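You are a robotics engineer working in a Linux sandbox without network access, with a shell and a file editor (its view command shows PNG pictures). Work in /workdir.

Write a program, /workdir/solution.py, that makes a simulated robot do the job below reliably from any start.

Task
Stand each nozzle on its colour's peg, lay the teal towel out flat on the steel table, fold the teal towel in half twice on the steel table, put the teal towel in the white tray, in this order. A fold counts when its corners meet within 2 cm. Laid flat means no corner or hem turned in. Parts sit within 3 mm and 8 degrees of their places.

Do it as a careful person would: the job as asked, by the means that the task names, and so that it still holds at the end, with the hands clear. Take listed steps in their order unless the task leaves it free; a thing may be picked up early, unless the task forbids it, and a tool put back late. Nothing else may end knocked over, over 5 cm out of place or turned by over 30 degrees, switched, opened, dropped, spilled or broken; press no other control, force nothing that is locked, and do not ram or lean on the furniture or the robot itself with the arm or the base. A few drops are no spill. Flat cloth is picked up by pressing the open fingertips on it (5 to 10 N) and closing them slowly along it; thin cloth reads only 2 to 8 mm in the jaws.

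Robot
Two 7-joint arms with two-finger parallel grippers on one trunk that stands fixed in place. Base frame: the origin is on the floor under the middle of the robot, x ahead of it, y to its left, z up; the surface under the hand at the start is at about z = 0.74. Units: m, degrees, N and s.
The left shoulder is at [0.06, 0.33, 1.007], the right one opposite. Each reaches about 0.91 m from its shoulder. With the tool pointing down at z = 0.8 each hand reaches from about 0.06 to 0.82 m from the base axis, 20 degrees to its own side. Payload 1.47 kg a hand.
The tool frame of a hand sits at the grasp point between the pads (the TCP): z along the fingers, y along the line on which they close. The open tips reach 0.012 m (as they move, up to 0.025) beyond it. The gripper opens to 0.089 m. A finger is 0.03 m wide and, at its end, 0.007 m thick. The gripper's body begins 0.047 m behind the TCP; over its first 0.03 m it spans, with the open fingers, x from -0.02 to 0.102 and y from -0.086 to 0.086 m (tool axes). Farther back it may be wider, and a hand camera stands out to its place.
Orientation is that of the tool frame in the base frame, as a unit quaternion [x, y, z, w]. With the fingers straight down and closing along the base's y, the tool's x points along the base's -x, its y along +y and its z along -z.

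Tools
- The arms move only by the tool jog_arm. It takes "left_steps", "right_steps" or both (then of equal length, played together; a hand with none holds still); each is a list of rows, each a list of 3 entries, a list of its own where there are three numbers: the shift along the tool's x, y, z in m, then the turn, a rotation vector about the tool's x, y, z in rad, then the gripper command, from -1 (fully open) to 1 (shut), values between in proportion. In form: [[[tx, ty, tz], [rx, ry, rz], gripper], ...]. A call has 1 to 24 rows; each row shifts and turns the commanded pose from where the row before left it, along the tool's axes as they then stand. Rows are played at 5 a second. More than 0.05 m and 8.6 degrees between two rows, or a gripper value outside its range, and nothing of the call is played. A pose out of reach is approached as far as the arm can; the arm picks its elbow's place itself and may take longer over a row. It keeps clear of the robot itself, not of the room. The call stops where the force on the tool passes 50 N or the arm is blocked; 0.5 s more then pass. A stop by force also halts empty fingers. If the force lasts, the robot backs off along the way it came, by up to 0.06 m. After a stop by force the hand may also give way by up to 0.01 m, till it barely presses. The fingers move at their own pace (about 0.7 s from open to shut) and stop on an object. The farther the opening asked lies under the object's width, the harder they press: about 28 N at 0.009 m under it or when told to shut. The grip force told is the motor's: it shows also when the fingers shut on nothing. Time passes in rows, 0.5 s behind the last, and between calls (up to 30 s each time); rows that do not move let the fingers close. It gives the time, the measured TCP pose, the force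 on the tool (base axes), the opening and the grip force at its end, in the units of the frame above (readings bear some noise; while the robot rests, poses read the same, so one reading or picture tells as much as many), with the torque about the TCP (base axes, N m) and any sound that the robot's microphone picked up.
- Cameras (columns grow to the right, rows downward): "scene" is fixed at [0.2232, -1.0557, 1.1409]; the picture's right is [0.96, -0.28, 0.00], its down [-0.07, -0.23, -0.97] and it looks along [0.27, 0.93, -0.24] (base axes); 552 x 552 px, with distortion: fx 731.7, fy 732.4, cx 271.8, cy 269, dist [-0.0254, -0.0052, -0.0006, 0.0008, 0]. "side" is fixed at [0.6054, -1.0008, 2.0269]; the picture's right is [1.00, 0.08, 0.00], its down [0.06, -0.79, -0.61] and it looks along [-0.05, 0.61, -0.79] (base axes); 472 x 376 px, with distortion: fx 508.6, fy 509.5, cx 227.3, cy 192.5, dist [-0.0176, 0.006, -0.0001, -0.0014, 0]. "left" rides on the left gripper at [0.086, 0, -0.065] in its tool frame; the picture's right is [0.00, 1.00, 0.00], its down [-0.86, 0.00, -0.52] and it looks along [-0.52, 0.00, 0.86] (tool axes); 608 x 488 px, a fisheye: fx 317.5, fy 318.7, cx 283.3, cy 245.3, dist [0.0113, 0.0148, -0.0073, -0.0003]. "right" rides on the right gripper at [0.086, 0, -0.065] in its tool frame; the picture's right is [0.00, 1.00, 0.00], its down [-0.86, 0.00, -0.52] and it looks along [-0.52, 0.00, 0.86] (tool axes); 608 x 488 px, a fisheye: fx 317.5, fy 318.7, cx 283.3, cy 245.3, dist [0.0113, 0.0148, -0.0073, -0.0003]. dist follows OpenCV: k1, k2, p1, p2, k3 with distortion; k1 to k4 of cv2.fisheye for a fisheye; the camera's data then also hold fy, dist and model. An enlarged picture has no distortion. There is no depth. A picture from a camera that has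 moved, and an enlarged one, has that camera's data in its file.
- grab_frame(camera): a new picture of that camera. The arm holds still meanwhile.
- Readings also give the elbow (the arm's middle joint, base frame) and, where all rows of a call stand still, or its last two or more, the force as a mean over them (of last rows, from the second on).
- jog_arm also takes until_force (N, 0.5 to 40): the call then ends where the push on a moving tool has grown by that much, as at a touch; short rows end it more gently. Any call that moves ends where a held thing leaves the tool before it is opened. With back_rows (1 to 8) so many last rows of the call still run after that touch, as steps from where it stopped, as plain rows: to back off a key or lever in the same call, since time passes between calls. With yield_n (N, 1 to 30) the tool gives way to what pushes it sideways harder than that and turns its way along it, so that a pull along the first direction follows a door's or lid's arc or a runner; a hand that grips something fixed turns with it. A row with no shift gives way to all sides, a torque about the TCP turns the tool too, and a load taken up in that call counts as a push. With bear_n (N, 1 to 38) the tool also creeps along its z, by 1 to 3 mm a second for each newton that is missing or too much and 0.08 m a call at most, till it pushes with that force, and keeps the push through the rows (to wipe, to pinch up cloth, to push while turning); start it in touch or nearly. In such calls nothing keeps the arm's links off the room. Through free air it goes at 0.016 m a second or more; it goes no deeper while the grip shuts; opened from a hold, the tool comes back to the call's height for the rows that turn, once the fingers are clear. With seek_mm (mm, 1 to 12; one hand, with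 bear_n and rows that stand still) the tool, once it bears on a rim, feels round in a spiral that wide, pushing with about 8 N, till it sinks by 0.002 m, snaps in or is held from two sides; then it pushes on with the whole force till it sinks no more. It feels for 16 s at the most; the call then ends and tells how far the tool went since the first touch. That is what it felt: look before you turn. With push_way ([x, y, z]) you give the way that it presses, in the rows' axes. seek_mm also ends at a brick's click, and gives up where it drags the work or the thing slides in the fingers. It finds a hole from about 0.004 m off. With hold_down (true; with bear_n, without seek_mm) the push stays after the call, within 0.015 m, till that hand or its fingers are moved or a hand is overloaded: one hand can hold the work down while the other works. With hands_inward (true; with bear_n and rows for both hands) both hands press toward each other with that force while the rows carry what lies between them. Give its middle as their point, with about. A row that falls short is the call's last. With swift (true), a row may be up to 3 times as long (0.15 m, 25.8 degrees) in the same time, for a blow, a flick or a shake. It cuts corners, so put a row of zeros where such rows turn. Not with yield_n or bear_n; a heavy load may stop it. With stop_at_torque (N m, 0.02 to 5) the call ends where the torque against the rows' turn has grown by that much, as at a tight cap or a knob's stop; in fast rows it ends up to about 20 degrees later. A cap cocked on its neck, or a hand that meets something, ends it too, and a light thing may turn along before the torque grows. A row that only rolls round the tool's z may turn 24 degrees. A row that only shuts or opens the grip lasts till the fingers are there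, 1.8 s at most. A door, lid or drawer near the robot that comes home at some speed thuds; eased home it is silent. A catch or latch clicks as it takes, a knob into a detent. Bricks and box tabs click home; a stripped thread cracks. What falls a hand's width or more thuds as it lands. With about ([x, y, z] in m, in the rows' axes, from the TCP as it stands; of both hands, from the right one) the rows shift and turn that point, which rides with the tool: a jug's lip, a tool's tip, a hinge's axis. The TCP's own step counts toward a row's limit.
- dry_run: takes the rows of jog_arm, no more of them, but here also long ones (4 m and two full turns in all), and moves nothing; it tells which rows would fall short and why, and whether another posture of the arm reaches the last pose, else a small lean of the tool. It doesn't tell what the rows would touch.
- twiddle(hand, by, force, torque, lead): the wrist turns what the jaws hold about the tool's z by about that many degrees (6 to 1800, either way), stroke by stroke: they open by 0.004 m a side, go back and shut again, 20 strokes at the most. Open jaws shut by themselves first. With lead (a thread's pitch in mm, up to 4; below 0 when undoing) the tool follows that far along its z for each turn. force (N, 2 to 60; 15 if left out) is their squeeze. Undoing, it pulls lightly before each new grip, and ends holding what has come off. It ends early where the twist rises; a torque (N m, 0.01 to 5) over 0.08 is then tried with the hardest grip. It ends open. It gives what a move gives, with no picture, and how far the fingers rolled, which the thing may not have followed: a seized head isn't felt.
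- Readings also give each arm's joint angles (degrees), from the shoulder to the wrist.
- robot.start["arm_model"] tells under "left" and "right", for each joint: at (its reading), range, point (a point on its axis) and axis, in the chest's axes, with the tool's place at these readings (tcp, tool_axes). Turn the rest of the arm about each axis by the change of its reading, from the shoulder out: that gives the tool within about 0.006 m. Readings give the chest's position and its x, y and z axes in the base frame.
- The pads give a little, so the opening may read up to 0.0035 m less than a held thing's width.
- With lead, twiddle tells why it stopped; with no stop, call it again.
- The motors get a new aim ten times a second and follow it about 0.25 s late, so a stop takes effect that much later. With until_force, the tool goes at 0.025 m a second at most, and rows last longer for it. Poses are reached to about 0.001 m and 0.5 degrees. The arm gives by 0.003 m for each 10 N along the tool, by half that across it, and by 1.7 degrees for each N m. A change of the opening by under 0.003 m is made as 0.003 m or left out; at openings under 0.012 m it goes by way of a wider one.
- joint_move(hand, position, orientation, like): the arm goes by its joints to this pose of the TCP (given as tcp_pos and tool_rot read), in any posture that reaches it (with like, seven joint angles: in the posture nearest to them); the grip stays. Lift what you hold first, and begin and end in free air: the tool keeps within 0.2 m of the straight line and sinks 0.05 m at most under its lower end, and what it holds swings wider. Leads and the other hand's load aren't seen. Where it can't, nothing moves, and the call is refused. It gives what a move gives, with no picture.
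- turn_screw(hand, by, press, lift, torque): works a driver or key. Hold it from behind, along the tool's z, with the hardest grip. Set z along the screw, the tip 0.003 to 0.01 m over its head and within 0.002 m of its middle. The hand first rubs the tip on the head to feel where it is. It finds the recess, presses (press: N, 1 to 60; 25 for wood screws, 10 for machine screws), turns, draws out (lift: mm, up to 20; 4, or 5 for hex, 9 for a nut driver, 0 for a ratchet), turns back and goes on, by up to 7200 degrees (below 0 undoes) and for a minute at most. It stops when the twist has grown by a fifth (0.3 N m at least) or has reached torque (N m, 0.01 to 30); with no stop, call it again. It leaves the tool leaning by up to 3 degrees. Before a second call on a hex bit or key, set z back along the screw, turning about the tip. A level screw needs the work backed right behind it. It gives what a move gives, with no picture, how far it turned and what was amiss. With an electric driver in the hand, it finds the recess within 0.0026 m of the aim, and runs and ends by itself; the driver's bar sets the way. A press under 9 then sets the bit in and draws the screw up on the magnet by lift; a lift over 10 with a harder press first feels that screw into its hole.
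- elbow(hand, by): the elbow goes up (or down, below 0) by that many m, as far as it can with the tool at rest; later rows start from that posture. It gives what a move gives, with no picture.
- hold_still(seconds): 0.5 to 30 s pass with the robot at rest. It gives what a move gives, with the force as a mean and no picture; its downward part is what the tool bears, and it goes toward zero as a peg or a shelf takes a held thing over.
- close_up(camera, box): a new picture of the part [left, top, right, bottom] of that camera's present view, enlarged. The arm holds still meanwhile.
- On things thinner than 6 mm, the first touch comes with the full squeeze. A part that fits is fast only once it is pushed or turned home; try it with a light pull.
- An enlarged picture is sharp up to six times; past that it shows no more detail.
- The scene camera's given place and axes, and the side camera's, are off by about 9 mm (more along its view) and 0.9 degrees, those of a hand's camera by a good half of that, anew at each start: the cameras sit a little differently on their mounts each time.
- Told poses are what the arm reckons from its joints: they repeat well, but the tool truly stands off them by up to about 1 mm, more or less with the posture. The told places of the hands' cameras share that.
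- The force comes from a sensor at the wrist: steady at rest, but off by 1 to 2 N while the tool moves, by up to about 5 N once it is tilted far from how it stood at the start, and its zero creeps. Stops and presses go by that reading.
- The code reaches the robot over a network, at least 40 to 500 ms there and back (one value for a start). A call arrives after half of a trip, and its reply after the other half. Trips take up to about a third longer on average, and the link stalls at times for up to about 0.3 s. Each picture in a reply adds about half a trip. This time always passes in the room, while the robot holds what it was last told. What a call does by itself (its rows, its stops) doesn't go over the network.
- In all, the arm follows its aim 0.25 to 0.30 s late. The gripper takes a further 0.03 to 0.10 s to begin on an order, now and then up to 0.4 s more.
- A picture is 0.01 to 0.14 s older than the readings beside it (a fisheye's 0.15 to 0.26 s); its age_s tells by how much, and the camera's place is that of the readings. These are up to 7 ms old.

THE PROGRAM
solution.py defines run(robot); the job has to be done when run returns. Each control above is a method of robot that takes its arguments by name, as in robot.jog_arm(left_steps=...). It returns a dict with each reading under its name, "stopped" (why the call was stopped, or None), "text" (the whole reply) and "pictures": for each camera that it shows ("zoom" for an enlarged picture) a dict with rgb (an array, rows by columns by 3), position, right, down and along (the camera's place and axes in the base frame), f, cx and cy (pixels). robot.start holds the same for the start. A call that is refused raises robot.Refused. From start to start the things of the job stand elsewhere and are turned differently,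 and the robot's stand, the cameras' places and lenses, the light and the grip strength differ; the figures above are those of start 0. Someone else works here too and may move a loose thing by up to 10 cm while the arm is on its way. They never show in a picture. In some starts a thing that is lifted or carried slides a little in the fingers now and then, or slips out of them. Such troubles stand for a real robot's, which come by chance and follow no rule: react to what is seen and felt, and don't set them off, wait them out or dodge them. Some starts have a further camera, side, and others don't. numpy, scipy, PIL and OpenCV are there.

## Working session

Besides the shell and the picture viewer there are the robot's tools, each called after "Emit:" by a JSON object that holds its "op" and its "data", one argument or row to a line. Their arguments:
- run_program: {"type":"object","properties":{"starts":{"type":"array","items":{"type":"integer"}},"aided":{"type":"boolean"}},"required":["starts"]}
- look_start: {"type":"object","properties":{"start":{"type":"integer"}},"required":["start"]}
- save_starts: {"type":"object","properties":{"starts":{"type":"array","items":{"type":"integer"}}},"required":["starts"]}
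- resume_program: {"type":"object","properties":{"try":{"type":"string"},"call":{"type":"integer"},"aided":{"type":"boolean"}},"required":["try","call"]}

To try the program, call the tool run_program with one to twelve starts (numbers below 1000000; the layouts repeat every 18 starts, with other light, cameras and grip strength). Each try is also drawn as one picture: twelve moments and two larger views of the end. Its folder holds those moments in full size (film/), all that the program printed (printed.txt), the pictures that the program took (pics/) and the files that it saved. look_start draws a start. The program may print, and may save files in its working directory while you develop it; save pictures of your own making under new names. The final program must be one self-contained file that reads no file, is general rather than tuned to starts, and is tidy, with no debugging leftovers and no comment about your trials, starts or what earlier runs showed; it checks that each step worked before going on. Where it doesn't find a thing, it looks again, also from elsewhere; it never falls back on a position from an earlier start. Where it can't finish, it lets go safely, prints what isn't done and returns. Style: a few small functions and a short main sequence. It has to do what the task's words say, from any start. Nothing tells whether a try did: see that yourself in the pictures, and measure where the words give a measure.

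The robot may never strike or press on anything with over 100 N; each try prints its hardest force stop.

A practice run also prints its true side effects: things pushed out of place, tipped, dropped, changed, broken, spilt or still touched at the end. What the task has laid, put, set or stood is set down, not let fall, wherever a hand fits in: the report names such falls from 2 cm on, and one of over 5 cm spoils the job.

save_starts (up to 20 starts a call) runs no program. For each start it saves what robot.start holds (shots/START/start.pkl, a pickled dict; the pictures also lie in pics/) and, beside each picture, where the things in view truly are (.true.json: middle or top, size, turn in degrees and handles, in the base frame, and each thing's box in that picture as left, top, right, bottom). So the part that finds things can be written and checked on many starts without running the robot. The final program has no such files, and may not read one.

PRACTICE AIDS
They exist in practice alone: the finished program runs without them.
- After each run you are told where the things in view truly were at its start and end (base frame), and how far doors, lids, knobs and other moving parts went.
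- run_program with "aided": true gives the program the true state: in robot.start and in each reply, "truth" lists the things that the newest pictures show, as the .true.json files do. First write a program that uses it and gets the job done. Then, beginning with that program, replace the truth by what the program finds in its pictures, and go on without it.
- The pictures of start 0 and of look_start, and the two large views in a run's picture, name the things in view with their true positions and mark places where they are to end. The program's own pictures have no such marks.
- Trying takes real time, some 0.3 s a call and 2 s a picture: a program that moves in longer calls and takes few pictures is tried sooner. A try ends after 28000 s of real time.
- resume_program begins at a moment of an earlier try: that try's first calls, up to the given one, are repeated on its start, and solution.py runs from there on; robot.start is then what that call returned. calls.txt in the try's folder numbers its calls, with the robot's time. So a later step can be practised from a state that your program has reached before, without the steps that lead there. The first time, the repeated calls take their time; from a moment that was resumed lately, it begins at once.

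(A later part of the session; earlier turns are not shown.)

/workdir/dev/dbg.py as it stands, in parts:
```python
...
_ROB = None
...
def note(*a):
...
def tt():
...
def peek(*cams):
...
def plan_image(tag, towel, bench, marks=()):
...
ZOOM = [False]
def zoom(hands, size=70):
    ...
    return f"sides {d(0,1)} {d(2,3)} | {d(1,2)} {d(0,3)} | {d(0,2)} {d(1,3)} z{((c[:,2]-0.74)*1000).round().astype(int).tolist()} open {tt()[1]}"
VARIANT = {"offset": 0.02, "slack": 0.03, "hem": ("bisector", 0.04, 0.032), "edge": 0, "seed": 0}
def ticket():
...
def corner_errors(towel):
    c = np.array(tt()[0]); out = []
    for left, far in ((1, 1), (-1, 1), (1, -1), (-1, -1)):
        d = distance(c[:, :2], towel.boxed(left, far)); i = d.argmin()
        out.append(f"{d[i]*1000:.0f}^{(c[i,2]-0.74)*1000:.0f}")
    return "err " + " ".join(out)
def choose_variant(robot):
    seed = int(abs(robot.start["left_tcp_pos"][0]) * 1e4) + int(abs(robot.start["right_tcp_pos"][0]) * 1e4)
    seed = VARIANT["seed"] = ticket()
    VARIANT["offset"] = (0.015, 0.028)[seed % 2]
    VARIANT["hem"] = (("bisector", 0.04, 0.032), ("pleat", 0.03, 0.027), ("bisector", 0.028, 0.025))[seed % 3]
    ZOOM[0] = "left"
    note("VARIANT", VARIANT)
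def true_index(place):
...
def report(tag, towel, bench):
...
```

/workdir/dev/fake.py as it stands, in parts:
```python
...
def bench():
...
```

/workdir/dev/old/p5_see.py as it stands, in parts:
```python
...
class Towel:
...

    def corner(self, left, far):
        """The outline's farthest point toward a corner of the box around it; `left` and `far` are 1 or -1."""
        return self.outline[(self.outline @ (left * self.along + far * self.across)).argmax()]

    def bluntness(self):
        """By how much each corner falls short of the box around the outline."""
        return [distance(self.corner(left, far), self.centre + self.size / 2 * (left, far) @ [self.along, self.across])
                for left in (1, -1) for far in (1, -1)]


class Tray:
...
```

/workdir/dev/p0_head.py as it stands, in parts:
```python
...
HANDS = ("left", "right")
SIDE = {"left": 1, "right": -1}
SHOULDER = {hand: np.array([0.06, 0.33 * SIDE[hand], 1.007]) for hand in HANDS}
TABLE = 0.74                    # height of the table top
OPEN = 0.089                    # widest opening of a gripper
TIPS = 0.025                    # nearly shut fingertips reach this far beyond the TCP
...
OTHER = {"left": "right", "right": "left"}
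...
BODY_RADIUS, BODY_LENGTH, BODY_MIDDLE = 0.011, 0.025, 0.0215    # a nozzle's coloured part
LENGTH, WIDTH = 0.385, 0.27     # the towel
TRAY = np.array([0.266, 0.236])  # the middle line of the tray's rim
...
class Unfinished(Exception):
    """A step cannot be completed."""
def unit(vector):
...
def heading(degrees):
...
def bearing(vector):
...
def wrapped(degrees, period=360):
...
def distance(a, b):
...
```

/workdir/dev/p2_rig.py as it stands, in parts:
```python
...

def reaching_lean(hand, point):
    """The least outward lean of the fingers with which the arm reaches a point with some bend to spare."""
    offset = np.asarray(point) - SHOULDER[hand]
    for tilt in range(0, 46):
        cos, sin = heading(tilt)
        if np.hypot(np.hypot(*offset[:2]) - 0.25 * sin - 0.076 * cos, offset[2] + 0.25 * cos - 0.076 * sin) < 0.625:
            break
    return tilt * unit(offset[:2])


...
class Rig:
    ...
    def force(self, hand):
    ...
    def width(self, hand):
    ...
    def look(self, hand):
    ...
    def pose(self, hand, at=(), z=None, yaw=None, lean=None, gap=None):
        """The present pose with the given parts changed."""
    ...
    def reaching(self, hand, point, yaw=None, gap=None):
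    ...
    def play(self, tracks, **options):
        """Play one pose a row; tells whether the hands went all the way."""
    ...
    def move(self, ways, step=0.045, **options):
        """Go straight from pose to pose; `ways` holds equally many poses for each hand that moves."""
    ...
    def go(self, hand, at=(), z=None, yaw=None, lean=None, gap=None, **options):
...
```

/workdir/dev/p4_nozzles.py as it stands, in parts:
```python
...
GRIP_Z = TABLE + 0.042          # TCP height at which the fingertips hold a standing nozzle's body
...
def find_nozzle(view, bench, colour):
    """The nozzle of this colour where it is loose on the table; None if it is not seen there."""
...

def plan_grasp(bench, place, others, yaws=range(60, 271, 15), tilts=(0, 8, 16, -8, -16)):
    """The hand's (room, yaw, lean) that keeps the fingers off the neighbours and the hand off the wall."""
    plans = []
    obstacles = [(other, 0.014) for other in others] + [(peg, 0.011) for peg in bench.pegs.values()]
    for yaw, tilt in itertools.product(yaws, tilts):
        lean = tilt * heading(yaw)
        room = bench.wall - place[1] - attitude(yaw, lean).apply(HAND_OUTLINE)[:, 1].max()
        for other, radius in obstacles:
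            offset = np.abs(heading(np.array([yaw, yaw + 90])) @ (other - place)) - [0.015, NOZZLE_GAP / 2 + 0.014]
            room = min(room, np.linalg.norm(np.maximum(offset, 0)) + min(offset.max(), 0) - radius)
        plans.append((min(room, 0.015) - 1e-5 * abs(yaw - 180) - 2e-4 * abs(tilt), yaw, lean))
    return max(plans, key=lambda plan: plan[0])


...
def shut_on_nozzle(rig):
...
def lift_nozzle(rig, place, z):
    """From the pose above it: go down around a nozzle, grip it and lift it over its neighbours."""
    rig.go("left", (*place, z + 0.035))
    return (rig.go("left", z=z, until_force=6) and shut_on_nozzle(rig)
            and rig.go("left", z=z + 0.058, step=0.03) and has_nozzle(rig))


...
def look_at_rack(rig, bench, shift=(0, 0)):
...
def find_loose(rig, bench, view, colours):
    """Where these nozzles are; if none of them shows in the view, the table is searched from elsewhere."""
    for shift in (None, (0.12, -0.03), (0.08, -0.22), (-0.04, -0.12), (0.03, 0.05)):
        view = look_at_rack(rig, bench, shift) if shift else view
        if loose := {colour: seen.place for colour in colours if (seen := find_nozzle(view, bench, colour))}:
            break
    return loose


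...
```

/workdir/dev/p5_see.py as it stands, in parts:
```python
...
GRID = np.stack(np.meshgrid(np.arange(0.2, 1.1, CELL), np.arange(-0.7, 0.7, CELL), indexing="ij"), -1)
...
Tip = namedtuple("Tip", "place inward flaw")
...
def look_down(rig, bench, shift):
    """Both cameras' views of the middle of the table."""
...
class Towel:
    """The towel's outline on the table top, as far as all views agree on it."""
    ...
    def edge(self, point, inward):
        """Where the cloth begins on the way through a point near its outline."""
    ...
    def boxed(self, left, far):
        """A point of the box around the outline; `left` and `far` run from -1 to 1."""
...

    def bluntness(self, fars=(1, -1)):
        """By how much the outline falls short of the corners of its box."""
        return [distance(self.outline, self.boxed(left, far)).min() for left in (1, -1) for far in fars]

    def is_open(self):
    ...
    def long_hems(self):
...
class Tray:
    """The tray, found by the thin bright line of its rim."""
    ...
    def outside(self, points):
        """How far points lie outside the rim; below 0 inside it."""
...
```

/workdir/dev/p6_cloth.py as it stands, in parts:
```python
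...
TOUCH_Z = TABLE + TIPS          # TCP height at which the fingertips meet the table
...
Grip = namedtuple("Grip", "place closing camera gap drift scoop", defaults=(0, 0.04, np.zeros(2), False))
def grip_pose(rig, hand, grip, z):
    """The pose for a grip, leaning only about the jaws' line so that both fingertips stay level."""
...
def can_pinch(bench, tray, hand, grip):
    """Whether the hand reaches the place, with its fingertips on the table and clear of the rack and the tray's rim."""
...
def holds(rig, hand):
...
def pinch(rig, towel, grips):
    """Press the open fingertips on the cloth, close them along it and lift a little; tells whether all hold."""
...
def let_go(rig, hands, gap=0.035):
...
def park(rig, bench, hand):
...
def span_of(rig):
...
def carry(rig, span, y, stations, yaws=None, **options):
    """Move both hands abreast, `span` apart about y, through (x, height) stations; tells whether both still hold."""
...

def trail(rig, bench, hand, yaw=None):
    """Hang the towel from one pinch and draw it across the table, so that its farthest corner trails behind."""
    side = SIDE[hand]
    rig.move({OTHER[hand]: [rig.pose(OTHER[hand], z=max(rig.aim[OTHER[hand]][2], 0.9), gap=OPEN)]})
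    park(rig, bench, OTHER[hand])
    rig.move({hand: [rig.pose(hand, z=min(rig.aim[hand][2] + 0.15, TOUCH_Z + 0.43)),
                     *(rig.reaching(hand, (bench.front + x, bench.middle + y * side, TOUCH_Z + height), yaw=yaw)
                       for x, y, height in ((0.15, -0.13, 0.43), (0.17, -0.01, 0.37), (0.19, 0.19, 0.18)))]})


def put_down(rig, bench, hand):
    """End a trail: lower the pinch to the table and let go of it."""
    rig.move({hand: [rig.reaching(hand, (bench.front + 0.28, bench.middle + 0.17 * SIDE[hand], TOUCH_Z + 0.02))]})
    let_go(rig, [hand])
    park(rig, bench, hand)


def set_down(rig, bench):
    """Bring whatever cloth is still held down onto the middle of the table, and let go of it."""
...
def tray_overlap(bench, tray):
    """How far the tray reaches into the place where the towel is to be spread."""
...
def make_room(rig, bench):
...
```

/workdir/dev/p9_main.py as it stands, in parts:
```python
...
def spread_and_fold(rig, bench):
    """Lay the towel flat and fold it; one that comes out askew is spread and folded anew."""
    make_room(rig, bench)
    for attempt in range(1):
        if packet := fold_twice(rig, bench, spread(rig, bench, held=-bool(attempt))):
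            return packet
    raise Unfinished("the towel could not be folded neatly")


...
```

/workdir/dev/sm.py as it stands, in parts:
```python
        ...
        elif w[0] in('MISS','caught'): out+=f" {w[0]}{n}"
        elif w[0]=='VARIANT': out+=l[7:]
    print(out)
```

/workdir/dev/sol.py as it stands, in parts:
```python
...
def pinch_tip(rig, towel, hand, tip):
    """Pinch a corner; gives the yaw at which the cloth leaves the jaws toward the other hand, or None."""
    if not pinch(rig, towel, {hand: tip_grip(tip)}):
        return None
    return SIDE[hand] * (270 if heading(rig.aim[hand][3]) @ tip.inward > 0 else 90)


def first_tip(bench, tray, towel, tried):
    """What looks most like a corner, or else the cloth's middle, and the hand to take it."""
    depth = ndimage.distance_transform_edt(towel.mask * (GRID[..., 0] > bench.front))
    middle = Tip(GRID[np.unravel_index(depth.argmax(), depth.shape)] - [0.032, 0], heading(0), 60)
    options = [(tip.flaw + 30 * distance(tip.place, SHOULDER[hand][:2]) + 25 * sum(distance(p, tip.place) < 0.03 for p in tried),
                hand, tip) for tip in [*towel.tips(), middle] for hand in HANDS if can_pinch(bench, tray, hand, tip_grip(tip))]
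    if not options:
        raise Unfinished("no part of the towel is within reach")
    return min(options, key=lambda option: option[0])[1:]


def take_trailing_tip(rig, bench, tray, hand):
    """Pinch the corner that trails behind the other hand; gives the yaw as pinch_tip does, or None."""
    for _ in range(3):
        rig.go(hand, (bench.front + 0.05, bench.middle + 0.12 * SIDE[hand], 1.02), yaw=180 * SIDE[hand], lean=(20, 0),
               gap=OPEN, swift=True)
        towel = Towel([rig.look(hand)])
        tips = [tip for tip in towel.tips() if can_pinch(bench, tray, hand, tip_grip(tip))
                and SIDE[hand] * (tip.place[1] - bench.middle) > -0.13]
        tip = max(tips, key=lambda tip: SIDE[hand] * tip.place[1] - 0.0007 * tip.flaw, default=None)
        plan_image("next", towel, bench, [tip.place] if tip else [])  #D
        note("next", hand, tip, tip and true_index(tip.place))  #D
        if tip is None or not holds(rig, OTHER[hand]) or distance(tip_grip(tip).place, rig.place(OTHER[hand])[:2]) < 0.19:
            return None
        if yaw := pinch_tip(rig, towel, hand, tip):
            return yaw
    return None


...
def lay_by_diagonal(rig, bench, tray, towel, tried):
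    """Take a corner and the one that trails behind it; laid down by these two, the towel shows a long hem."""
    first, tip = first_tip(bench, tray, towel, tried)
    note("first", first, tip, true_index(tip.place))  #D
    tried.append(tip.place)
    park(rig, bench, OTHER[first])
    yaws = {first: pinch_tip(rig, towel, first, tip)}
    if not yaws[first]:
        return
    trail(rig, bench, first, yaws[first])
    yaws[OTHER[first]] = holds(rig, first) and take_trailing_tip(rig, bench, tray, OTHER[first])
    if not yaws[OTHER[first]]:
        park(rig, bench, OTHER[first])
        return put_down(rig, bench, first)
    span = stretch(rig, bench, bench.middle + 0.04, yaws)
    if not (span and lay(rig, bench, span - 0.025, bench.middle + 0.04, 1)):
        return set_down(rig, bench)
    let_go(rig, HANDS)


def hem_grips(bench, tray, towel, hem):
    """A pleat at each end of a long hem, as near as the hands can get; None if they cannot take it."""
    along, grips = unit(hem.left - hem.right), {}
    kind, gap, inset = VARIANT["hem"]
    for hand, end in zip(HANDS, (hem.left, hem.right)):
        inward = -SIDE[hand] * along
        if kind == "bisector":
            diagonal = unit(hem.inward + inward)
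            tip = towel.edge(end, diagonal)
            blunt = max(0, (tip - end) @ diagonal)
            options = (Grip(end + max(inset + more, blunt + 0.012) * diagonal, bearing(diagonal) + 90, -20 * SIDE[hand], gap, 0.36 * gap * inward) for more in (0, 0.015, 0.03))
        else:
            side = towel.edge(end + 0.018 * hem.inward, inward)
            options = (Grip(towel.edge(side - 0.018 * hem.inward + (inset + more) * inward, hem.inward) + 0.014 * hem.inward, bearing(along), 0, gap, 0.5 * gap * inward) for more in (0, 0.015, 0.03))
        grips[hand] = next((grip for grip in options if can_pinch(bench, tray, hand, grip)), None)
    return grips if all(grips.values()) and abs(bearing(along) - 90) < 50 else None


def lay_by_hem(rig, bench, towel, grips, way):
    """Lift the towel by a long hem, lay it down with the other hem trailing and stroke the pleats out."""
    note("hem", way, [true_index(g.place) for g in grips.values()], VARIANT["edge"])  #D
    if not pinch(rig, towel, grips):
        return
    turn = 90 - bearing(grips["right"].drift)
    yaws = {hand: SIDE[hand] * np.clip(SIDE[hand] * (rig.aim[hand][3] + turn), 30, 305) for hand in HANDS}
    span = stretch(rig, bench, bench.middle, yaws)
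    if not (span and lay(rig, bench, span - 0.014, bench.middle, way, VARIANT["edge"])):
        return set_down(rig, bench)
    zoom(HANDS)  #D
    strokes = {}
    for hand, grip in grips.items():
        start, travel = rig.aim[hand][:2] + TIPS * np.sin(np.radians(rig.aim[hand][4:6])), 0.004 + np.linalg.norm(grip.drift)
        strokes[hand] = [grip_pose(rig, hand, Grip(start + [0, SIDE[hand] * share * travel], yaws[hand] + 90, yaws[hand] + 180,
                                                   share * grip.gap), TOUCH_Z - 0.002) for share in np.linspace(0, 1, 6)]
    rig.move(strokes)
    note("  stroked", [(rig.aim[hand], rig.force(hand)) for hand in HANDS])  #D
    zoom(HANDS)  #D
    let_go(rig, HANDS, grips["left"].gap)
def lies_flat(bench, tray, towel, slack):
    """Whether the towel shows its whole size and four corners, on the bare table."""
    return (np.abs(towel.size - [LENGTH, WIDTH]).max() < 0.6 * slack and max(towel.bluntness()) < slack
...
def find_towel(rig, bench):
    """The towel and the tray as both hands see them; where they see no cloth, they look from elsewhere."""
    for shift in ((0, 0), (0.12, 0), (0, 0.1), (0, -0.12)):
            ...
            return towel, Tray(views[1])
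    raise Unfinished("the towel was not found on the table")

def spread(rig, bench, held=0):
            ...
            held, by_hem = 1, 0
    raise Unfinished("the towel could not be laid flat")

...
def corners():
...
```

```bash
cd /workdir/dev; mkdir -p old2; cp p*.py dbg.py old2/
python - <<'E'
import re
def sub(f,a,b):
    s=open(f).read(); assert a in s,(f,a); open(f,'w').write(s.replace(a,b,1))
sub('p2_rig.py','''def reaching_lean(hand, point):
    """The least outward lean of the fingers with which the arm reaches a point with some bend to spare."""
    offset = np.asarray(point) - SHOULDER[hand]
    for tilt in range(0, 46):
        cos, sin = heading(tilt)
        if np.hypot(np.hypot(*offset[:2]) - 0.25 * sin - 0.076 * cos, offset[2] + 0.25 * cos - 0.076 * sin) < 0.625:
            break
    return tilt * unit(offset[:2])
''','''def reaches(hand, point, lean):
    """Whether the arm reaches a point, with its fingers leaning so, and has some bend to spare."""
    cos, sin = heading(np.hypot(*lean))
    along, offset = np.r_[sin * unit(lean), -cos], point - SHOULDER[hand]
    return np.hypot(offset @ along - 0.25, np.linalg.norm(np.cross(offset, along)) - 0.076) < 0.625


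def reaching_lean(hand, point):
    """The least outward lean of the fingers with which the arm reaches a point."""
    leans = np.arange(46)[:, None] * unit(point[:2] - SHOULDER[hand][:2])
    return next((lean for lean in leans if reaches(hand, point, lean)), leans[-1])
''')
sub('p4_nozzles.py','tilts=(0, 8, 16, -8, -16)):\n    """The hand\'s (room, yaw, lean) that keeps the fingers off the neighbours and the hand off the wall."""',
 'tilts=range(-32, 33, 8)):\n    """The hand\'s (room, yaw, lean) that reaches a nozzle and keeps off its neighbours and the wall."""')
sub('p4_nozzles.py','''        plans.append((min(room, 0.015) - 1e-5''','''        room -= 0.05 * (not reaches("left", (*place, GRIP_Z + 0.03), lean))
        plans.append((min(room, 0.015) - 1e-5''')
sub('p4_nozzles.py','''    return (rig.go("left", z=z, until_force=6) and shut_on_nozzle(rig)
''','''    rig.go("left", z=z, until_force=6)
    return (rig.place("left")[2] < z + 0.006 and shut_on_nozzle(rig)
''')
sub('p4_nozzles.py','''    """Where these nozzles are; if none of them shows in the view, the table is searched from elsewhere."""
    for shift in (None, (0.12, -0.03), (0.08, -0.22), (-0.04, -0.12), (0.03, 0.05)):
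        view = look_at_rack(rig, bench, shift) if shift else view
        if loose := {colour: seen.place for colour in colours if (seen := find_nozzle(view, bench, colour))}:
            break
''','''    """Where these nozzles are; for those that do not show in the view, the table is searched from elsewhere."""
    loose = {}
    for shift in (None, (0.12, -0.03), (0.08, -0.22), (-0.04, -0.12), (0.03, 0.05)):
        view = look_at_rack(rig, bench, shift) if shift else view
        loose.update({colour: seen.place for colour in colours - set(loose) if (seen := find_nozzle(view, bench, colour))})
        if len(loose) == len(colours):
            break
''')
sub('p0_head.py','LENGTH, WIDTH = 0.385, 0.27     # the towel','LENGTH, WIDTH = 0.385, 0.27     # the towel')
sub('p5_see.py','''    def bluntness(self, fars=(1, -1)):
        """By how much the outline falls short of the corners of its box."""
        return [distance(self.outline, self.boxed(left, far)).min() for left in (1, -1) for far in fars]
''','''    def corner(self, left, far):
        """Where a corner of the whole towel belongs, going by its near hem, and the way there from the outline."""
        place = self.boxed(0, -1) + (left * LENGTH / 2, (far > 0) * WIDTH) @ np.array([self.along, self.across])
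        place = place + 0.003 * (left * self.along + (far > 0) * self.across)
        return place, place - self.outline[distance(self.outline, place).argmin()]

    def bluntness(self, fars=(1, -1)):
        """By how much the outline falls short of the whole towel's corners."""
        return [np.linalg.norm(self.corner(left, far)[1]) for far in fars for left in (1, -1)]
''')
sub('p6_cloth.py',open('p6_cloth.py').read().split('def trail(')[1].split('def put_down')[0],'''rig, bench, hand, yaw=None):
    """Hang the towel from one pinch and draw it across the table, so that its farthest corner trails behind."""
    side = SIDE[hand]
    rig.move({OTHER[hand]: [rig.pose(OTHER[hand], z=max(rig.aim[OTHER[hand]][2], 0.9), gap=OPEN)]})
    park(rig, bench, OTHER[hand])
    start = np.array([bench.front + 0.13, np.clip(-0.15 * side, bench.middle - 0.15, bench.middle + 0.15), TOUCH_Z + 0.47])
    rig.move({hand: [rig.pose(hand, z=max(rig.aim[hand][2], TOUCH_Z + 0.15)), rig.reaching(hand, start, yaw=yaw)]})
    hang("hung", rig, hand)  #D
    if holds(rig, hand) and VARIANT["shake"]:
        rest, swung = rig.pose(hand), rig.pose(hand, start + [-0.03, 0.12 * side, 0.03])
        rig.play({hand: [swung, swung, rest, rest] * 2 + [swung, rest] * 3 + [rest] * 4}, swift=True)
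        hang("shaken", rig, hand)  #D
    rig.move({hand: [rig.reaching(hand, start + (x, y * side, z)) for x, y, z in ((0.05, 0.15, -0.12), (0.13, 0.4, -0.24))]})


''')
E
cat > p7_spread.py <<'E'
# ---------------------------------------------------------------- spreading the towel

# (x from the table's front edge, height): the edge strokes the trailing cloth smooth as it is drawn up over it.
LAYING = ((-0.04, 0.33), (-0.04, 0.13), (0.05, 0.09), (0.2, 0.07), (0.26, 0.03), (0.275, 0.008))


def tip_grip(tip, way):
    """A pleat just inside a corner, closing along the hem on one side of it (`way` 1 or -1)."""
    return Grip(tip.place + 0.03 * heading(bearing(tip.inward) + 12 * way), bearing(tip.inward) + 45 * way, bearing(-tip.inward))


def pinch_tip(rig, towel, hand, tip, way):
    """Pinch a corner; gives the yaw at which the cloth leaves the jaws toward the other hand, or None."""
    if not pinch(rig, towel, {hand: tip_grip(tip, way)}):
        return None
    yaw = SIDE[hand] * (rig.aim[hand][3] - bearing(tip.inward)) - 90
    return SIDE[hand] * np.clip(wrapped(yaw - 165) + 165, 60, 280)


def first_tip(bench, tray, towel, tried):
    """What looks most like a corner, or else the cloth's middle: (hand, tip, way)."""
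    depth = ndimage.distance_transform_edt(towel.mask * (GRID[..., 0] > bench.front))
    middle = Tip(GRID[np.unravel_index(depth.argmax(), depth.shape)] - [0.03, 0], heading(0), 60)
    options = [(tip.flaw + 30 * distance(tip.place, SHOULDER[hand][:2]) + 25 * sum(distance(p, tip.place) < 0.03 for p in tried)
                + way * (-1) ** len(tried), hand, tip, way) for tip in [*towel.tips(), middle] for hand in HANDS for way in (1, -1)
               if can_pinch(bench, tray, hand, tip_grip(tip, way))]
    if not options:
        raise Unfinished("no part of the towel is within reach")
    return min(options, key=lambda option: option[0])[1:]


def take_trailing_tip(rig, bench, tray, hand):
    """Pinch the corner that trails behind the other hand; gives the yaw as pinch_tip does, or None."""
    anchor = rig.place(OTHER[hand])[:2]
    for way in (1, -1, 1):
        rig.go(hand, (bench.front + 0.05, bench.middle + 0.12 * SIDE[hand], 1.02), yaw=180 * SIDE[hand], lean=(20, 0),
               gap=OPEN, swift=True)
        towel = Towel([rig.look(hand)])
        tips = [tip for tip in towel.tips() if can_pinch(bench, tray, hand, tip_grip(tip, way))
                and SIDE[hand] * (tip.place[1] - anchor[1]) > 0.1]
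        tip = max(tips, key=lambda tip: distance(tip.place, anchor) - 0.0007 * tip.flaw, default=None)
        plan_image("next", towel, bench, [tip.place] if tip else [])  #D
        note("next", hand, tip, tip and distance(tip.place, anchor), tip and true_index(tip.place))  #D
        if tip is None or not holds(rig, OTHER[hand]) or distance(tip_grip(tip, way).place, anchor) < 0.16:
            return None
        if yaw := pinch_tip(rig, towel, hand, tip, way):
            return yaw
    return None


def stretch_and_lay(rig, bench, yaws, slack, least=0):
    """Lift the towel by both pinches, draw it taut and lay it down; tells whether both hands kept hold."""
    station = [(bench.front + 0.12, 0.33)]
    rig.move({hand: [rig.pose(hand, z=max(rig.aim[hand][2], TOUCH_Z + 0.08))] for hand in HANDS})
    if carry(rig, max(least - 0.02, 0.22), bench.middle, station, yaws) and carry(rig, 0.46, bench.middle, station, until_force=2.5):
        note("taut", span_of(rig), least, rig.force("left"), rig.force("right"), rig.width("left"), rig.width("right"))  #D
        span, stations = max(span_of(rig), least) - slack, [(bench.front + x, height) for x, height in LAYING]
        if carry(rig, span, bench.middle, stations[:2]) and carry(rig, span, bench.middle, stations[2:-1], step=0.03):
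            if carry(rig, span - 2 * VARIANT["in"], bench.middle, stations[-1:], step=0.012):
                return True
    note("LOST", span_of(rig), rig.width("left"), rig.width("right"))  #D
    set_down(rig, bench)
    return False


def lay_by_diagonal(rig, bench, tray, towel, tried):
    """Take a corner and the one that trails behind it; laid down by these two, the towel shows a long hem."""
    first, tip, way = first_tip(bench, tray, towel, tried)
    note("first", first, tip, true_index(tip.place))  #D
    tried.append(tip.place)
    park(rig, bench, OTHER[first])
    yaws = {first: pinch_tip(rig, towel, first, tip, way)}
    if not yaws[first]:
        return
    trail(rig, bench, first, yaws[first])
    yaws[OTHER[first]] = holds(rig, first) and take_trailing_tip(rig, bench, tray, OTHER[first])
    VARIANT["in"] = 0  #D
    if not yaws[OTHER[first]]:
        park(rig, bench, OTHER[first])
        put_down(rig, bench, first)
    elif stretch_and_lay(rig, bench, yaws, 0.02):
        let_go(rig, HANDS)


def hem_grips(bench, tray, towel, hem):
    """A pleat at each end of a long hem, as near as the hands can get; None if they cannot take it."""
    along, grips = unit(hem.left - hem.right), {}
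    for hand, end in zip(HANDS, (hem.left, hem.right)):
        inward = -SIDE[hand] * along
        side = towel.edge(end + 0.018 * hem.inward, inward) - 0.018 * hem.inward
        options = (Grip(towel.edge(side + inset * inward, hem.inward) + 0.014 * hem.inward, bearing(along), drift=0.02 * inward)
                   for inset in (VARIANT["inset"], 0.045, 0.06))
        grips[hand] = next((grip for grip in options if can_pinch(bench, tray, hand, grip)), None)
    return grips if all(grips.values()) and abs(bearing(along) - 90) < 50 else None


def lay_by_hem(rig, bench, towel, grips):
    """Lift the towel by a long hem, lay it down with the other hem trailing and stroke the pleats out."""
    if not pinch(rig, towel, grips):
        return
    turn = 90 - bearing(grips["right"].drift)
    yaws = {hand: SIDE[hand] * np.clip(SIDE[hand] * (rig.aim[hand][3] + turn), 30, 305) for hand in HANDS}
    if not stretch_and_lay(rig, bench, yaws, 0.008, span_of(rig)):
        return
    zoom(HANDS)  #D
    strokes = {}
    for hand, grip in grips.items():
        start = rig.aim[hand][:2] + TIPS * np.sin(np.radians(rig.aim[hand][4:6]))
        strokes[hand] = [grip_pose(rig, hand, Grip(start + [0, SIDE[hand] * travel], 90, gap=gap), TOUCH_Z - 0.002)
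                         for travel, gap in [(0, 0), *np.linspace((VARIANT["in"], 0), (VARIANT["in"] + 0.024, grip.gap), 6)]]
    rig.move(strokes)
    let_go(rig, HANDS, grips["left"].gap)


def plough_pose(rig, hand, start, way, gap, height):
    """The jaws open by `gap` along `way`, with the rear fingertip at `start` and both this high over the table."""
    tips = TIPS - 0.059 + np.sqrt(0.059 ** 2 - (gap / 2 - 0.0075) ** 2)
    return grip_pose(rig, hand, Grip(start + gap / 2 * way, bearing(way), gap=gap), TABLE + tips + height)


def plough(rig, bench, tray, towel, far):
    """Push out what lies turned over on top at a hem's corners: one finger pins the cloth while the other opens."""
    strokes = {}
    for hand, side in SIDE.items():
        place, lack = towel.corner(side, far)
        way, depth = unit(lack), np.linalg.norm(lack)
        sideways = -side * towel.along - far * towel.across
        start = place - 2 * lack - 0.012 * way + 0.012 * (sideways - (sideways @ way) * way)
        gap = min(2 * depth + 0.025, 0.085)
        while gap > 0.03 and not can_pinch(bench, tray, hand, Grip(start + gap / 2 * way, bearing(way), gap=gap)):
            gap -= 0.005
        if 0.014 < depth < 0.055 and gap > 0.03:
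            strokes[hand] = start, way, gap
    note("plough", far, strokes)  #D
    if strokes:
        for height, options in ((0.07, {"swift": True}), (0.02, {}), (-0.003, {"step": 0.006})):
            rig.move({hand: [plough_pose(rig, hand, start, way, 0, height)] for hand, (start, way, _) in strokes.items()}, **options)
        rig.move({hand: [plough_pose(rig, hand, start, way, share * gap, -0.003) for share in np.linspace(0.1, 1, 10)]
                  for hand, (start, way, gap) in strokes.items()})
        rig.move({hand: [rig.pose(hand, z=TOUCH_Z + 0.08)] for hand in strokes})
    return bool(strokes)


def lies_flat(bench, tray, towel, slack):
    """Whether the towel shows its whole size and four corners, on the bare table."""
    return (np.abs(towel.size - [LENGTH, WIDTH]).max() < slack and max(towel.bluntness()) < slack
            and towel.area > 0.94 * towel.size.prod() and towel.along[1] > 0.8 and towel.outline[:, 0].min() > bench.front - 0.005
            and min(distance(towel.outline, peg).min() for peg in bench.pegs.values()) > 0.024
            and (not tray.found or tray.outside(towel.outline).min() > 0))


def find_towel(rig, bench):
    """The towel and the tray as both hands see them; where they see no cloth, they look from elsewhere."""
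    for shift in ((0, 0), (0.12, 0), (0, 0.1), (0, -0.12)):
        views = look_down(rig, bench, shift)
        towel = Towel(views)
        if towel.area > 0.005:
            return towel, Tray(views[1])
    raise Unfinished("the towel was not found on the table")


def spread(rig, bench, fold_side=0):
    """Lay the towel flat; `fold_side` is its side (1 far, -1 near) that is known to be a fold rather than a hem."""
    tried, hem_lays, ploughs = [], 0, 0
    for _ in range(16):
        towel, tray = find_towel(rig, bench)
        report("spread", towel, bench)  #D
        flat = lies_flat(bench, tray, towel, 0.0145)
        if flat and VARIANT["lays"] >= 3 or _ROB.last["clock"] > 520:  #D
            return towel
        if tray.found and tray_overlap(bench, tray) > 0.03 and tray.outside(towel.outline).min() > 0.01:
            make_room(rig, bench)
            continue
        if towel.is_open() and ploughs < 2 and any([plough(rig, bench, tray, towel, far) for far in (1, -1)]):
            ploughs += 1
            continue
        if towel.is_open():
            fold_side = 1 if max(towel.bluntness([1])) > 0.0145 else -1
        VARIANT["lays"] += towel.is_open()  #D
        VARIANT["in"], VARIANT["inset"] = (0, 0.012)[(VARIANT["lays"] + VARIANT["seed"]) % 2], (0.026, 0.032)[VARIANT["seed"] // 2 % 2]  #D
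        options = [(hem.flaw, grips, hem) for hem in towel.long_hems()
                   if np.sign(hem.inward[0]) != -fold_side and (grips := hem_grips(bench, tray, towel, hem))]
        if options and (hem_lays < 2 or towel.is_open()):
            _, grips, hem = min(options, key=lambda option: option[0])
            note("hem", -int(np.sign(hem.inward[0])), [true_index(g.place) for g in grips.values()], VARIANT["in"], VARIANT["inset"], int(hem.flaw))  #D
            lay_by_hem(rig, bench, towel, grips)
            hem_lays += 1
        else:
            lay_by_diagonal(rig, bench, tray, towel, tried)
            hem_lays = 0
        fold_side, ploughs = 1, 0
    return towel  #D
    raise Unfinished("the towel could not be laid flat")


E
python - <<'E'
def sub(f,a,b):
    s=open(f).read(); assert a in s,(f,a); open(f,'w').write(s.replace(a,b,1))
sub('p9_main.py','held=-bool(attempt)','fold_side=-bool(attempt)')
sub('dbg.py','''    VARIANT["hem"] = (("bisector", 0.04, 0.032), ("pleat", 0.03, 0.027), ("bisector", 0.028, 0.025))[seed % 3]
    ZOOM[0] = "left"
''','''    VARIANT["shake"] = seed % 3 > 0
    ZOOM[0] = False
''')
sub('dbg.py','"hem": ("bisector", 0.04, 0.032), "edge": 0,','"in": 0, "inset": 0.03, "lays": 0, "shake": 0,')
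sub('dbg.py','d = distance(c[:, :2], towel.boxed(left, far)); i = d.argmin()\n        out.append(f"{d[i]*1000:.0f}^{(c[i,2]-0.74)*1000:.0f}")','d = distance(c[:, :2], towel.corner(left, far)[0]); i = d.argmin()\n        out.append(f"{i}:{d[i]*1000:.0f}^{(c[i,2]-0.74)*1000:.0f}")')
open('dbg.py','a').write('''
def hang(tag, rig, hand):
    peek("scene")
    t = tt()
    if t: note(tag, np.sort(distance(np.array(t[0]), rig.place(hand))).round(3))
''')
sub('sm.py',"        elif w[0]=='VARIANT'","        elif w[0] in('hung','shaken'): out+=' '+w[0][0]+w[1].split(',')[-1][1:-1]\n        elif w[0]=='plough' and w[2]!='{}': out+=' PL'+w[1]+''.join(h[0].upper() for h in ('left','right') if h in l)\n        elif w[0]=='VARIANT'")
E
python build.py --lib; sed -n 1,55p fake.py | head -60
```

```text
"""A kinematic stand-in for the robot, to catch coding errors before a slow run."""
import pickle,sys,os,numpy as np,cv2
from scipy.spatial.transform import Rotation as R
import sol
from sol import *
import time; time.sleep=lambda s:None
class Fake:
    class Refused(Exception): pass
    def __init__(s,shapes):
        s.start=pickle.load(open('/workdir/shots/0/start.pkl','rb')); s.r={k:v for k,v in s.start.items() if k not in('pictures','truth')}
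        s.shapes=shapes; s.k=0; s.n=0; s.was=False; s.tray=np.array([0.615,-0.405])
    def reply(s,**k):
        s.n+=1
        if s.n>3000: raise SystemExit('too many calls')
        return dict(s.r,**dict(dict(stopped=None,text='',pictures={}),**k))
    def jog_arm(s,**k):
        stopped=None
        for h in HANDS:
            rows=k.get(h+'_steps',[]); assert len(rows)<=24
            p=np.array(s.r[h+'_tcp_pos']); q=R.from_quat(s.r[h+'_tool_rot'])
            for t,w,g in rows:
                m=3 if k.get('swift') else 1
                assert np.linalg.norm(t)<=0.05*m and np.degrees(np.linalg.norm(w))<=8.6*m,(t,w)
                p=p+q.apply(t); q=q*R.from_rotvec(w); old=s.r[h+'_grip_width']; s.r[h+'_grip_width']=max((1-g)/2*OPEN,0.002)
                if old<0.003 and s.r[h+'_grip_width']>0.003: s.was=True
                if k.get('until_force')==2 and abs(p[1]+0.06)>s.span/2: stopped='force'; break
            if rows and p[2]<TOUCH_Z and 'until_force' in k: p[2]=TOUCH_Z+0.002; stopped='force'
            s.r[h+'_tcp_pos']=p.tolist(); s.r[h+'_tool_rot']=q.as_quat().tolist()
        return s.reply(stopped=stopped)
    span=0.43
    def __getattr__(s,name): return lambda **k:s.reply()
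    def grab_frame(s,camera):
        if camera=='scene': return s.reply()
        if s.was: s.k=min(s.k+1,len(s.shapes)-1); s.was=False
        p=dict(s.start['pictures'][camera]); q=R.from_quat(s.r[camera+'_tool_rot'])
        p.update(position=np.array(s.r[camera+'_tcp_pos'])+q.apply([0.086,0,-0.065]),right=q.apply([0,1,0]),down=q.apply([-0.857,0,-0.515]),along=q.apply([-0.515,0,0.857]))
        v=View(p,np.zeros(6)); h,w=p['rgb'].shape[:2]; px=np.stack(np.meshgrid(np.arange(w),np.arange(h)),-1)
        g=v.on_plane(px,TABLE+0.002); im=np.full((h,w,3),170,np.uint8)
        top=np.zeros((1200,1600),np.uint8); cv2.fillPoly(top,[((np.array(s.shapes[s.k])+[0,0.8])*1000)[:,::-1].astype(np.int32)],1)
        g2=v.on_plane(px,RIM_Z); im[abs((abs(g2-s.tray)-TRAY/2).max(-1))<0.002]=230
        im[cv2.remap(top,((g[...,1]+0.8)*1000).astype(np.float32),(g[...,0]*1000).astype(np.float32),cv2.INTER_NEAREST)>0]=(20,110,108)
        p['rgb']=im
        return s.reply(pictures={camera:p})
class B: pass
def bench():
    b=Bench.__new__(Bench); b.pegs=dict(zip(COLOURS,np.array([[0.59,0.336-0.054*i] for i in range(4)]))); b.rack=np.array([0.59,0.255]); b.front=0.448; b.wall=0.5; b.middle=-0.0785; b.tray_moved=np.zeros(2); return b
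def rect(x0,x1,y0,y1): return [(x0,y0),(x1,y0),(x1,y1),(x0,y1)]
heap=[(0.55,-0.1),(0.62,-0.16),(0.7,-0.1),(0.7,0.02),(0.6,0.05)]
tri=[(0.72,0.16),(0.72,-0.28),(0.51,-0.14)]
flat=rect(0.48,0.75,-0.254,0.131); strip=rect(0.48,0.615,-0.254,0.131); packet=rect(0.48,0.615,-0.06,0.131)
if __name__=='__main__':
    os.makedirs('/tmp/f',exist_ok=True); os.chdir('/tmp/f'); open('log.txt','w')
    sol.survey=lambda rig:(turn_cameras_outward(rig),bench())[1]; sol.place_nozzles=lambda *a:[]; sol.Rig.tuck_elbow=lambda *a:None
    sol.run(Fake(eval(sys.argv[1])))
    os.system("grep -v -e changed -e press -e lifted log.txt | cut -c1-130 | tail -%s"%(sys.argv[2] if len(sys.argv)>2 else 30))
```

```bash
cd /workdir/dev; sed -i "s/k.get('until_force')==2 /k.get('until_force')==2.5 /" fake.py; python build.py --lib; python fake.py "[heap,tri,[(0.48,-0.254),(0.72,-0.254),(0.75,-0.22),(0.75,0.131),(0.48,0.131)],flat,flat,flat,flat,strip,packet]" 40 2>&1 | tail -50
```

```text
[307 0s]   closed [[0.002,[0.0,0.0,0.0]]]
[311 0s] taut 0.46 0 [0.0,0.0,0.0] [0.0,0.0,0.0] 0.002 0.002
[319 0s] SPREAD   | size [0.19,0.134] fill 1.015 blunt [172,173,101,101] flaws [7,7,6,7]
[319 0s] first left [[0.6126,0.1297],[-0.6892,-0.7246],6.3384] None
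[325 0s]   closed [[0.002,[0.0,0.0,0.0]]]
[333 0s] next right [[0.4809,-0.0596],[0.6982,0.7159],8.536] 0.3839 None
[338 0s]   closed [[0.002,[0.0,0.0,0.0]]]
[342 0s] taut 0.46 0 [0.0,0.0,0.0] [0.0,0.0,0.0] 0.002 0.002
[350 0s] SPREAD   | size [0.19,0.134] fill 1.015 blunt [172,173,101,101] flaws [7,7,6,7]
[350 0s] first right [[0.6134,-0.0575],[-0.7069,0.7073],7.0186] None
[356 0s]   closed [[0.002,[0.0,0.0,0.0]]]
[364 0s] next left [[0.4805,0.1293],[0.711,-0.7032],6.8721] 0.5112 None
[369 0s]   closed [[0.002,[0.0,0.0,0.0]]]
[373 0s] taut 0.46 0 [0.0,0.0,0.0] [0.0,0.0,0.0] 0.002 0.002
[381 0s] SPREAD   | size [0.19,0.134] fill 1.015 blunt [172,173,101,101] flaws [7,7,6,7]
[381 0s] first left [[0.4811,0.1285],[0.7349,-0.6782],7.4704] None
[387 0s]   closed [[0.002,[0.0,0.0,0.0]]]
[395 0s] next right [[0.4809,-0.0596],[0.6984,0.7157],8.5322] 0.3839 None
[400 0s]   closed [[0.002,[0.0,0.0,0.0]]]
[404 0s] taut 0.46 0 [0.0,0.0,0.0] [0.0,0.0,0.0] 0.002 0.002
[412 0s] SPREAD   | size [0.19,0.134] fill 1.015 blunt [172,173,101,101] flaws [7,7,6,7]
[412 0s] first right [[0.4809,-0.0576],[0.7282,0.6854],7.1578] None
[418 0s]   closed [[0.002,[0.0,0.0,0.0]]]
[426 0s] next left [[0.4805,0.1293],[0.711,-0.7032],6.8721] 0.5112 None
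[431 0s]   closed [[0.002,[0.0,0.0,0.0]]]
[435 0s] taut 0.46 0 [0.0,0.0,0.0] [0.0,0.0,0.0] 0.002 0.002
[443 0s] SPREAD   | size [0.19,0.134] fill 1.015 blunt [172,173,101,101] flaws [7,7,6,7]
[443 0s] first left [[0.6126,0.1297],[-0.6892,-0.7246],6.3384] None
[449 0s]   closed [[0.002,[0.0,0.0,0.0]]]
[457 0s] next right [[0.4809,-0.0596],[0.6982,0.7159],8.536] 0.3839 None
[462 0s]   closed [[0.002,[0.0,0.0,0.0]]]
[466 0s] taut 0.46 0 [0.0,0.0,0.0] [0.0,0.0,0.0] 0.002 0.002
[474 0s] SPREAD   | size [0.19,0.134] fill 1.015 blunt [172,173,101,101] flaws [7,7,6,7]
[474 0s] first right [[0.6134,-0.0575],[-0.7069,0.7073],7.0186] None
[480 0s]   closed [[0.002,[0.0,0.0,0.0]]]
[488 0s] next left [[0.4805,0.1293],[0.7177,-0.6964],6.5048] 0.5112 None
[493 0s]   closed [[0.002,[0.0,0.0,0.0]]]
[497 0s] taut 0.46 0 [0.0,0.0,0.0] [0.0,0.0,0.0] 0.002 0.002
[508 0s]   closed [[0.002,[0.0,0.0,0.0]],[0.002,[0.0,0.0,0.0]]]
[516 0s] FOLD1   | size [0.19,0.134] fill 1.015 blunt [172,173,101,101] flaws [7,7,6,7]
Stopped, as the towel could not be folded neatly. Not done: towel laid flat and folded twice; towel in the tray.
```

```bash
cd /workdir/dev; python fake.py "[heap,heap,tri,tri,[(0.48,-0.254),(0.72,-0.254),(0.75,-0.22),(0.75,0.131),(0.48,0.131)],flat,flat,flat,flat,flat,flat,flat,strip,packet]" 1 2>&1 | tail -3; grep -v -e changed -e press -e lifted -e closed /tmp/f/log.txt | cut -c1-130 | head -24; python build.py; rm -rf /tmp/tickets
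```

```text
[152 0s] FOLD1   | size [0.386,0.27] fill 1.002 blunt [7,5,5,3] flaws [8,7,6,7]
Stopped, as the towel could not be folded neatly. Not done: towel laid flat and folded twice; towel in the tray.
[0 0s] VARIANT {offset:0.028 slack:0.03 in:0 inset:0.03 lays:0 shake:True seed:13}
[4 0s] tray 0.0697 [0.614,-0.404] 0. None
[10 0s]   rim 0.002 [0.0,0.0,0.0] [-0.025,0.0]
[14 0s] tray 0.0697 [0.614,-0.404] 0. None
[20 0s]   rim 0.002 [0.0,0.0,0.0] [-0.05,0.0]
[24 0s] tray 0.0696 [0.614,-0.406] 0. None
[30 0s]   rim 0.002 [0.0,0.0,0.0] [-0.073,0.0]
[34 0s] tray 0.0696 [0.614,-0.406] 0. None
[40 0s]   rim 0.002 [0.0,0.0,0.0] [-0.096,0.0]
[45 0s] SPREAD   | size [0.386,0.27] fill 0.996 blunt [7,27,5,3] flaws [8,32,6,8]
[45 0s] plough 1 {right:[[0.7066,-0.211],[0.7165,-0.6976],0.078]}
[50 0s] plough -1 {}
[53 0s] SPREAD   | size [0.386,0.27] fill 1.002 blunt [7,5,5,3] flaws [8,7,6,8]
[53 0s] plough 1 {}
[53 0s] plough -1 {}
[53 0s] hem 1 [None,None] 0 0.026 6
[63 0s] taut 0.4288 0.293 [0.0,0.0,0.0] [0.0,0.0,0.0] 0.002 0.002
[72 0s] SPREAD   | size [0.386,0.27] fill 1.002 blunt [7,5,5,3] flaws [8,7,6,8]
[72 0s] plough 1 {}
[72 0s] plough -1 {}
[72 0s] hem 1 [None,None] 0.012 0.026 6
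[82 0s] taut 0.4288 0.293 [0.0,0.0,0.0] [0.0,0.0,0.0] 0.002 0.002
[91 0s] SPREAD   | size [0.386,0.27] fill 1.002 blunt [7,5,5,3] flaws [8,7,6,8]
[91 0s] plough 1 {}
```

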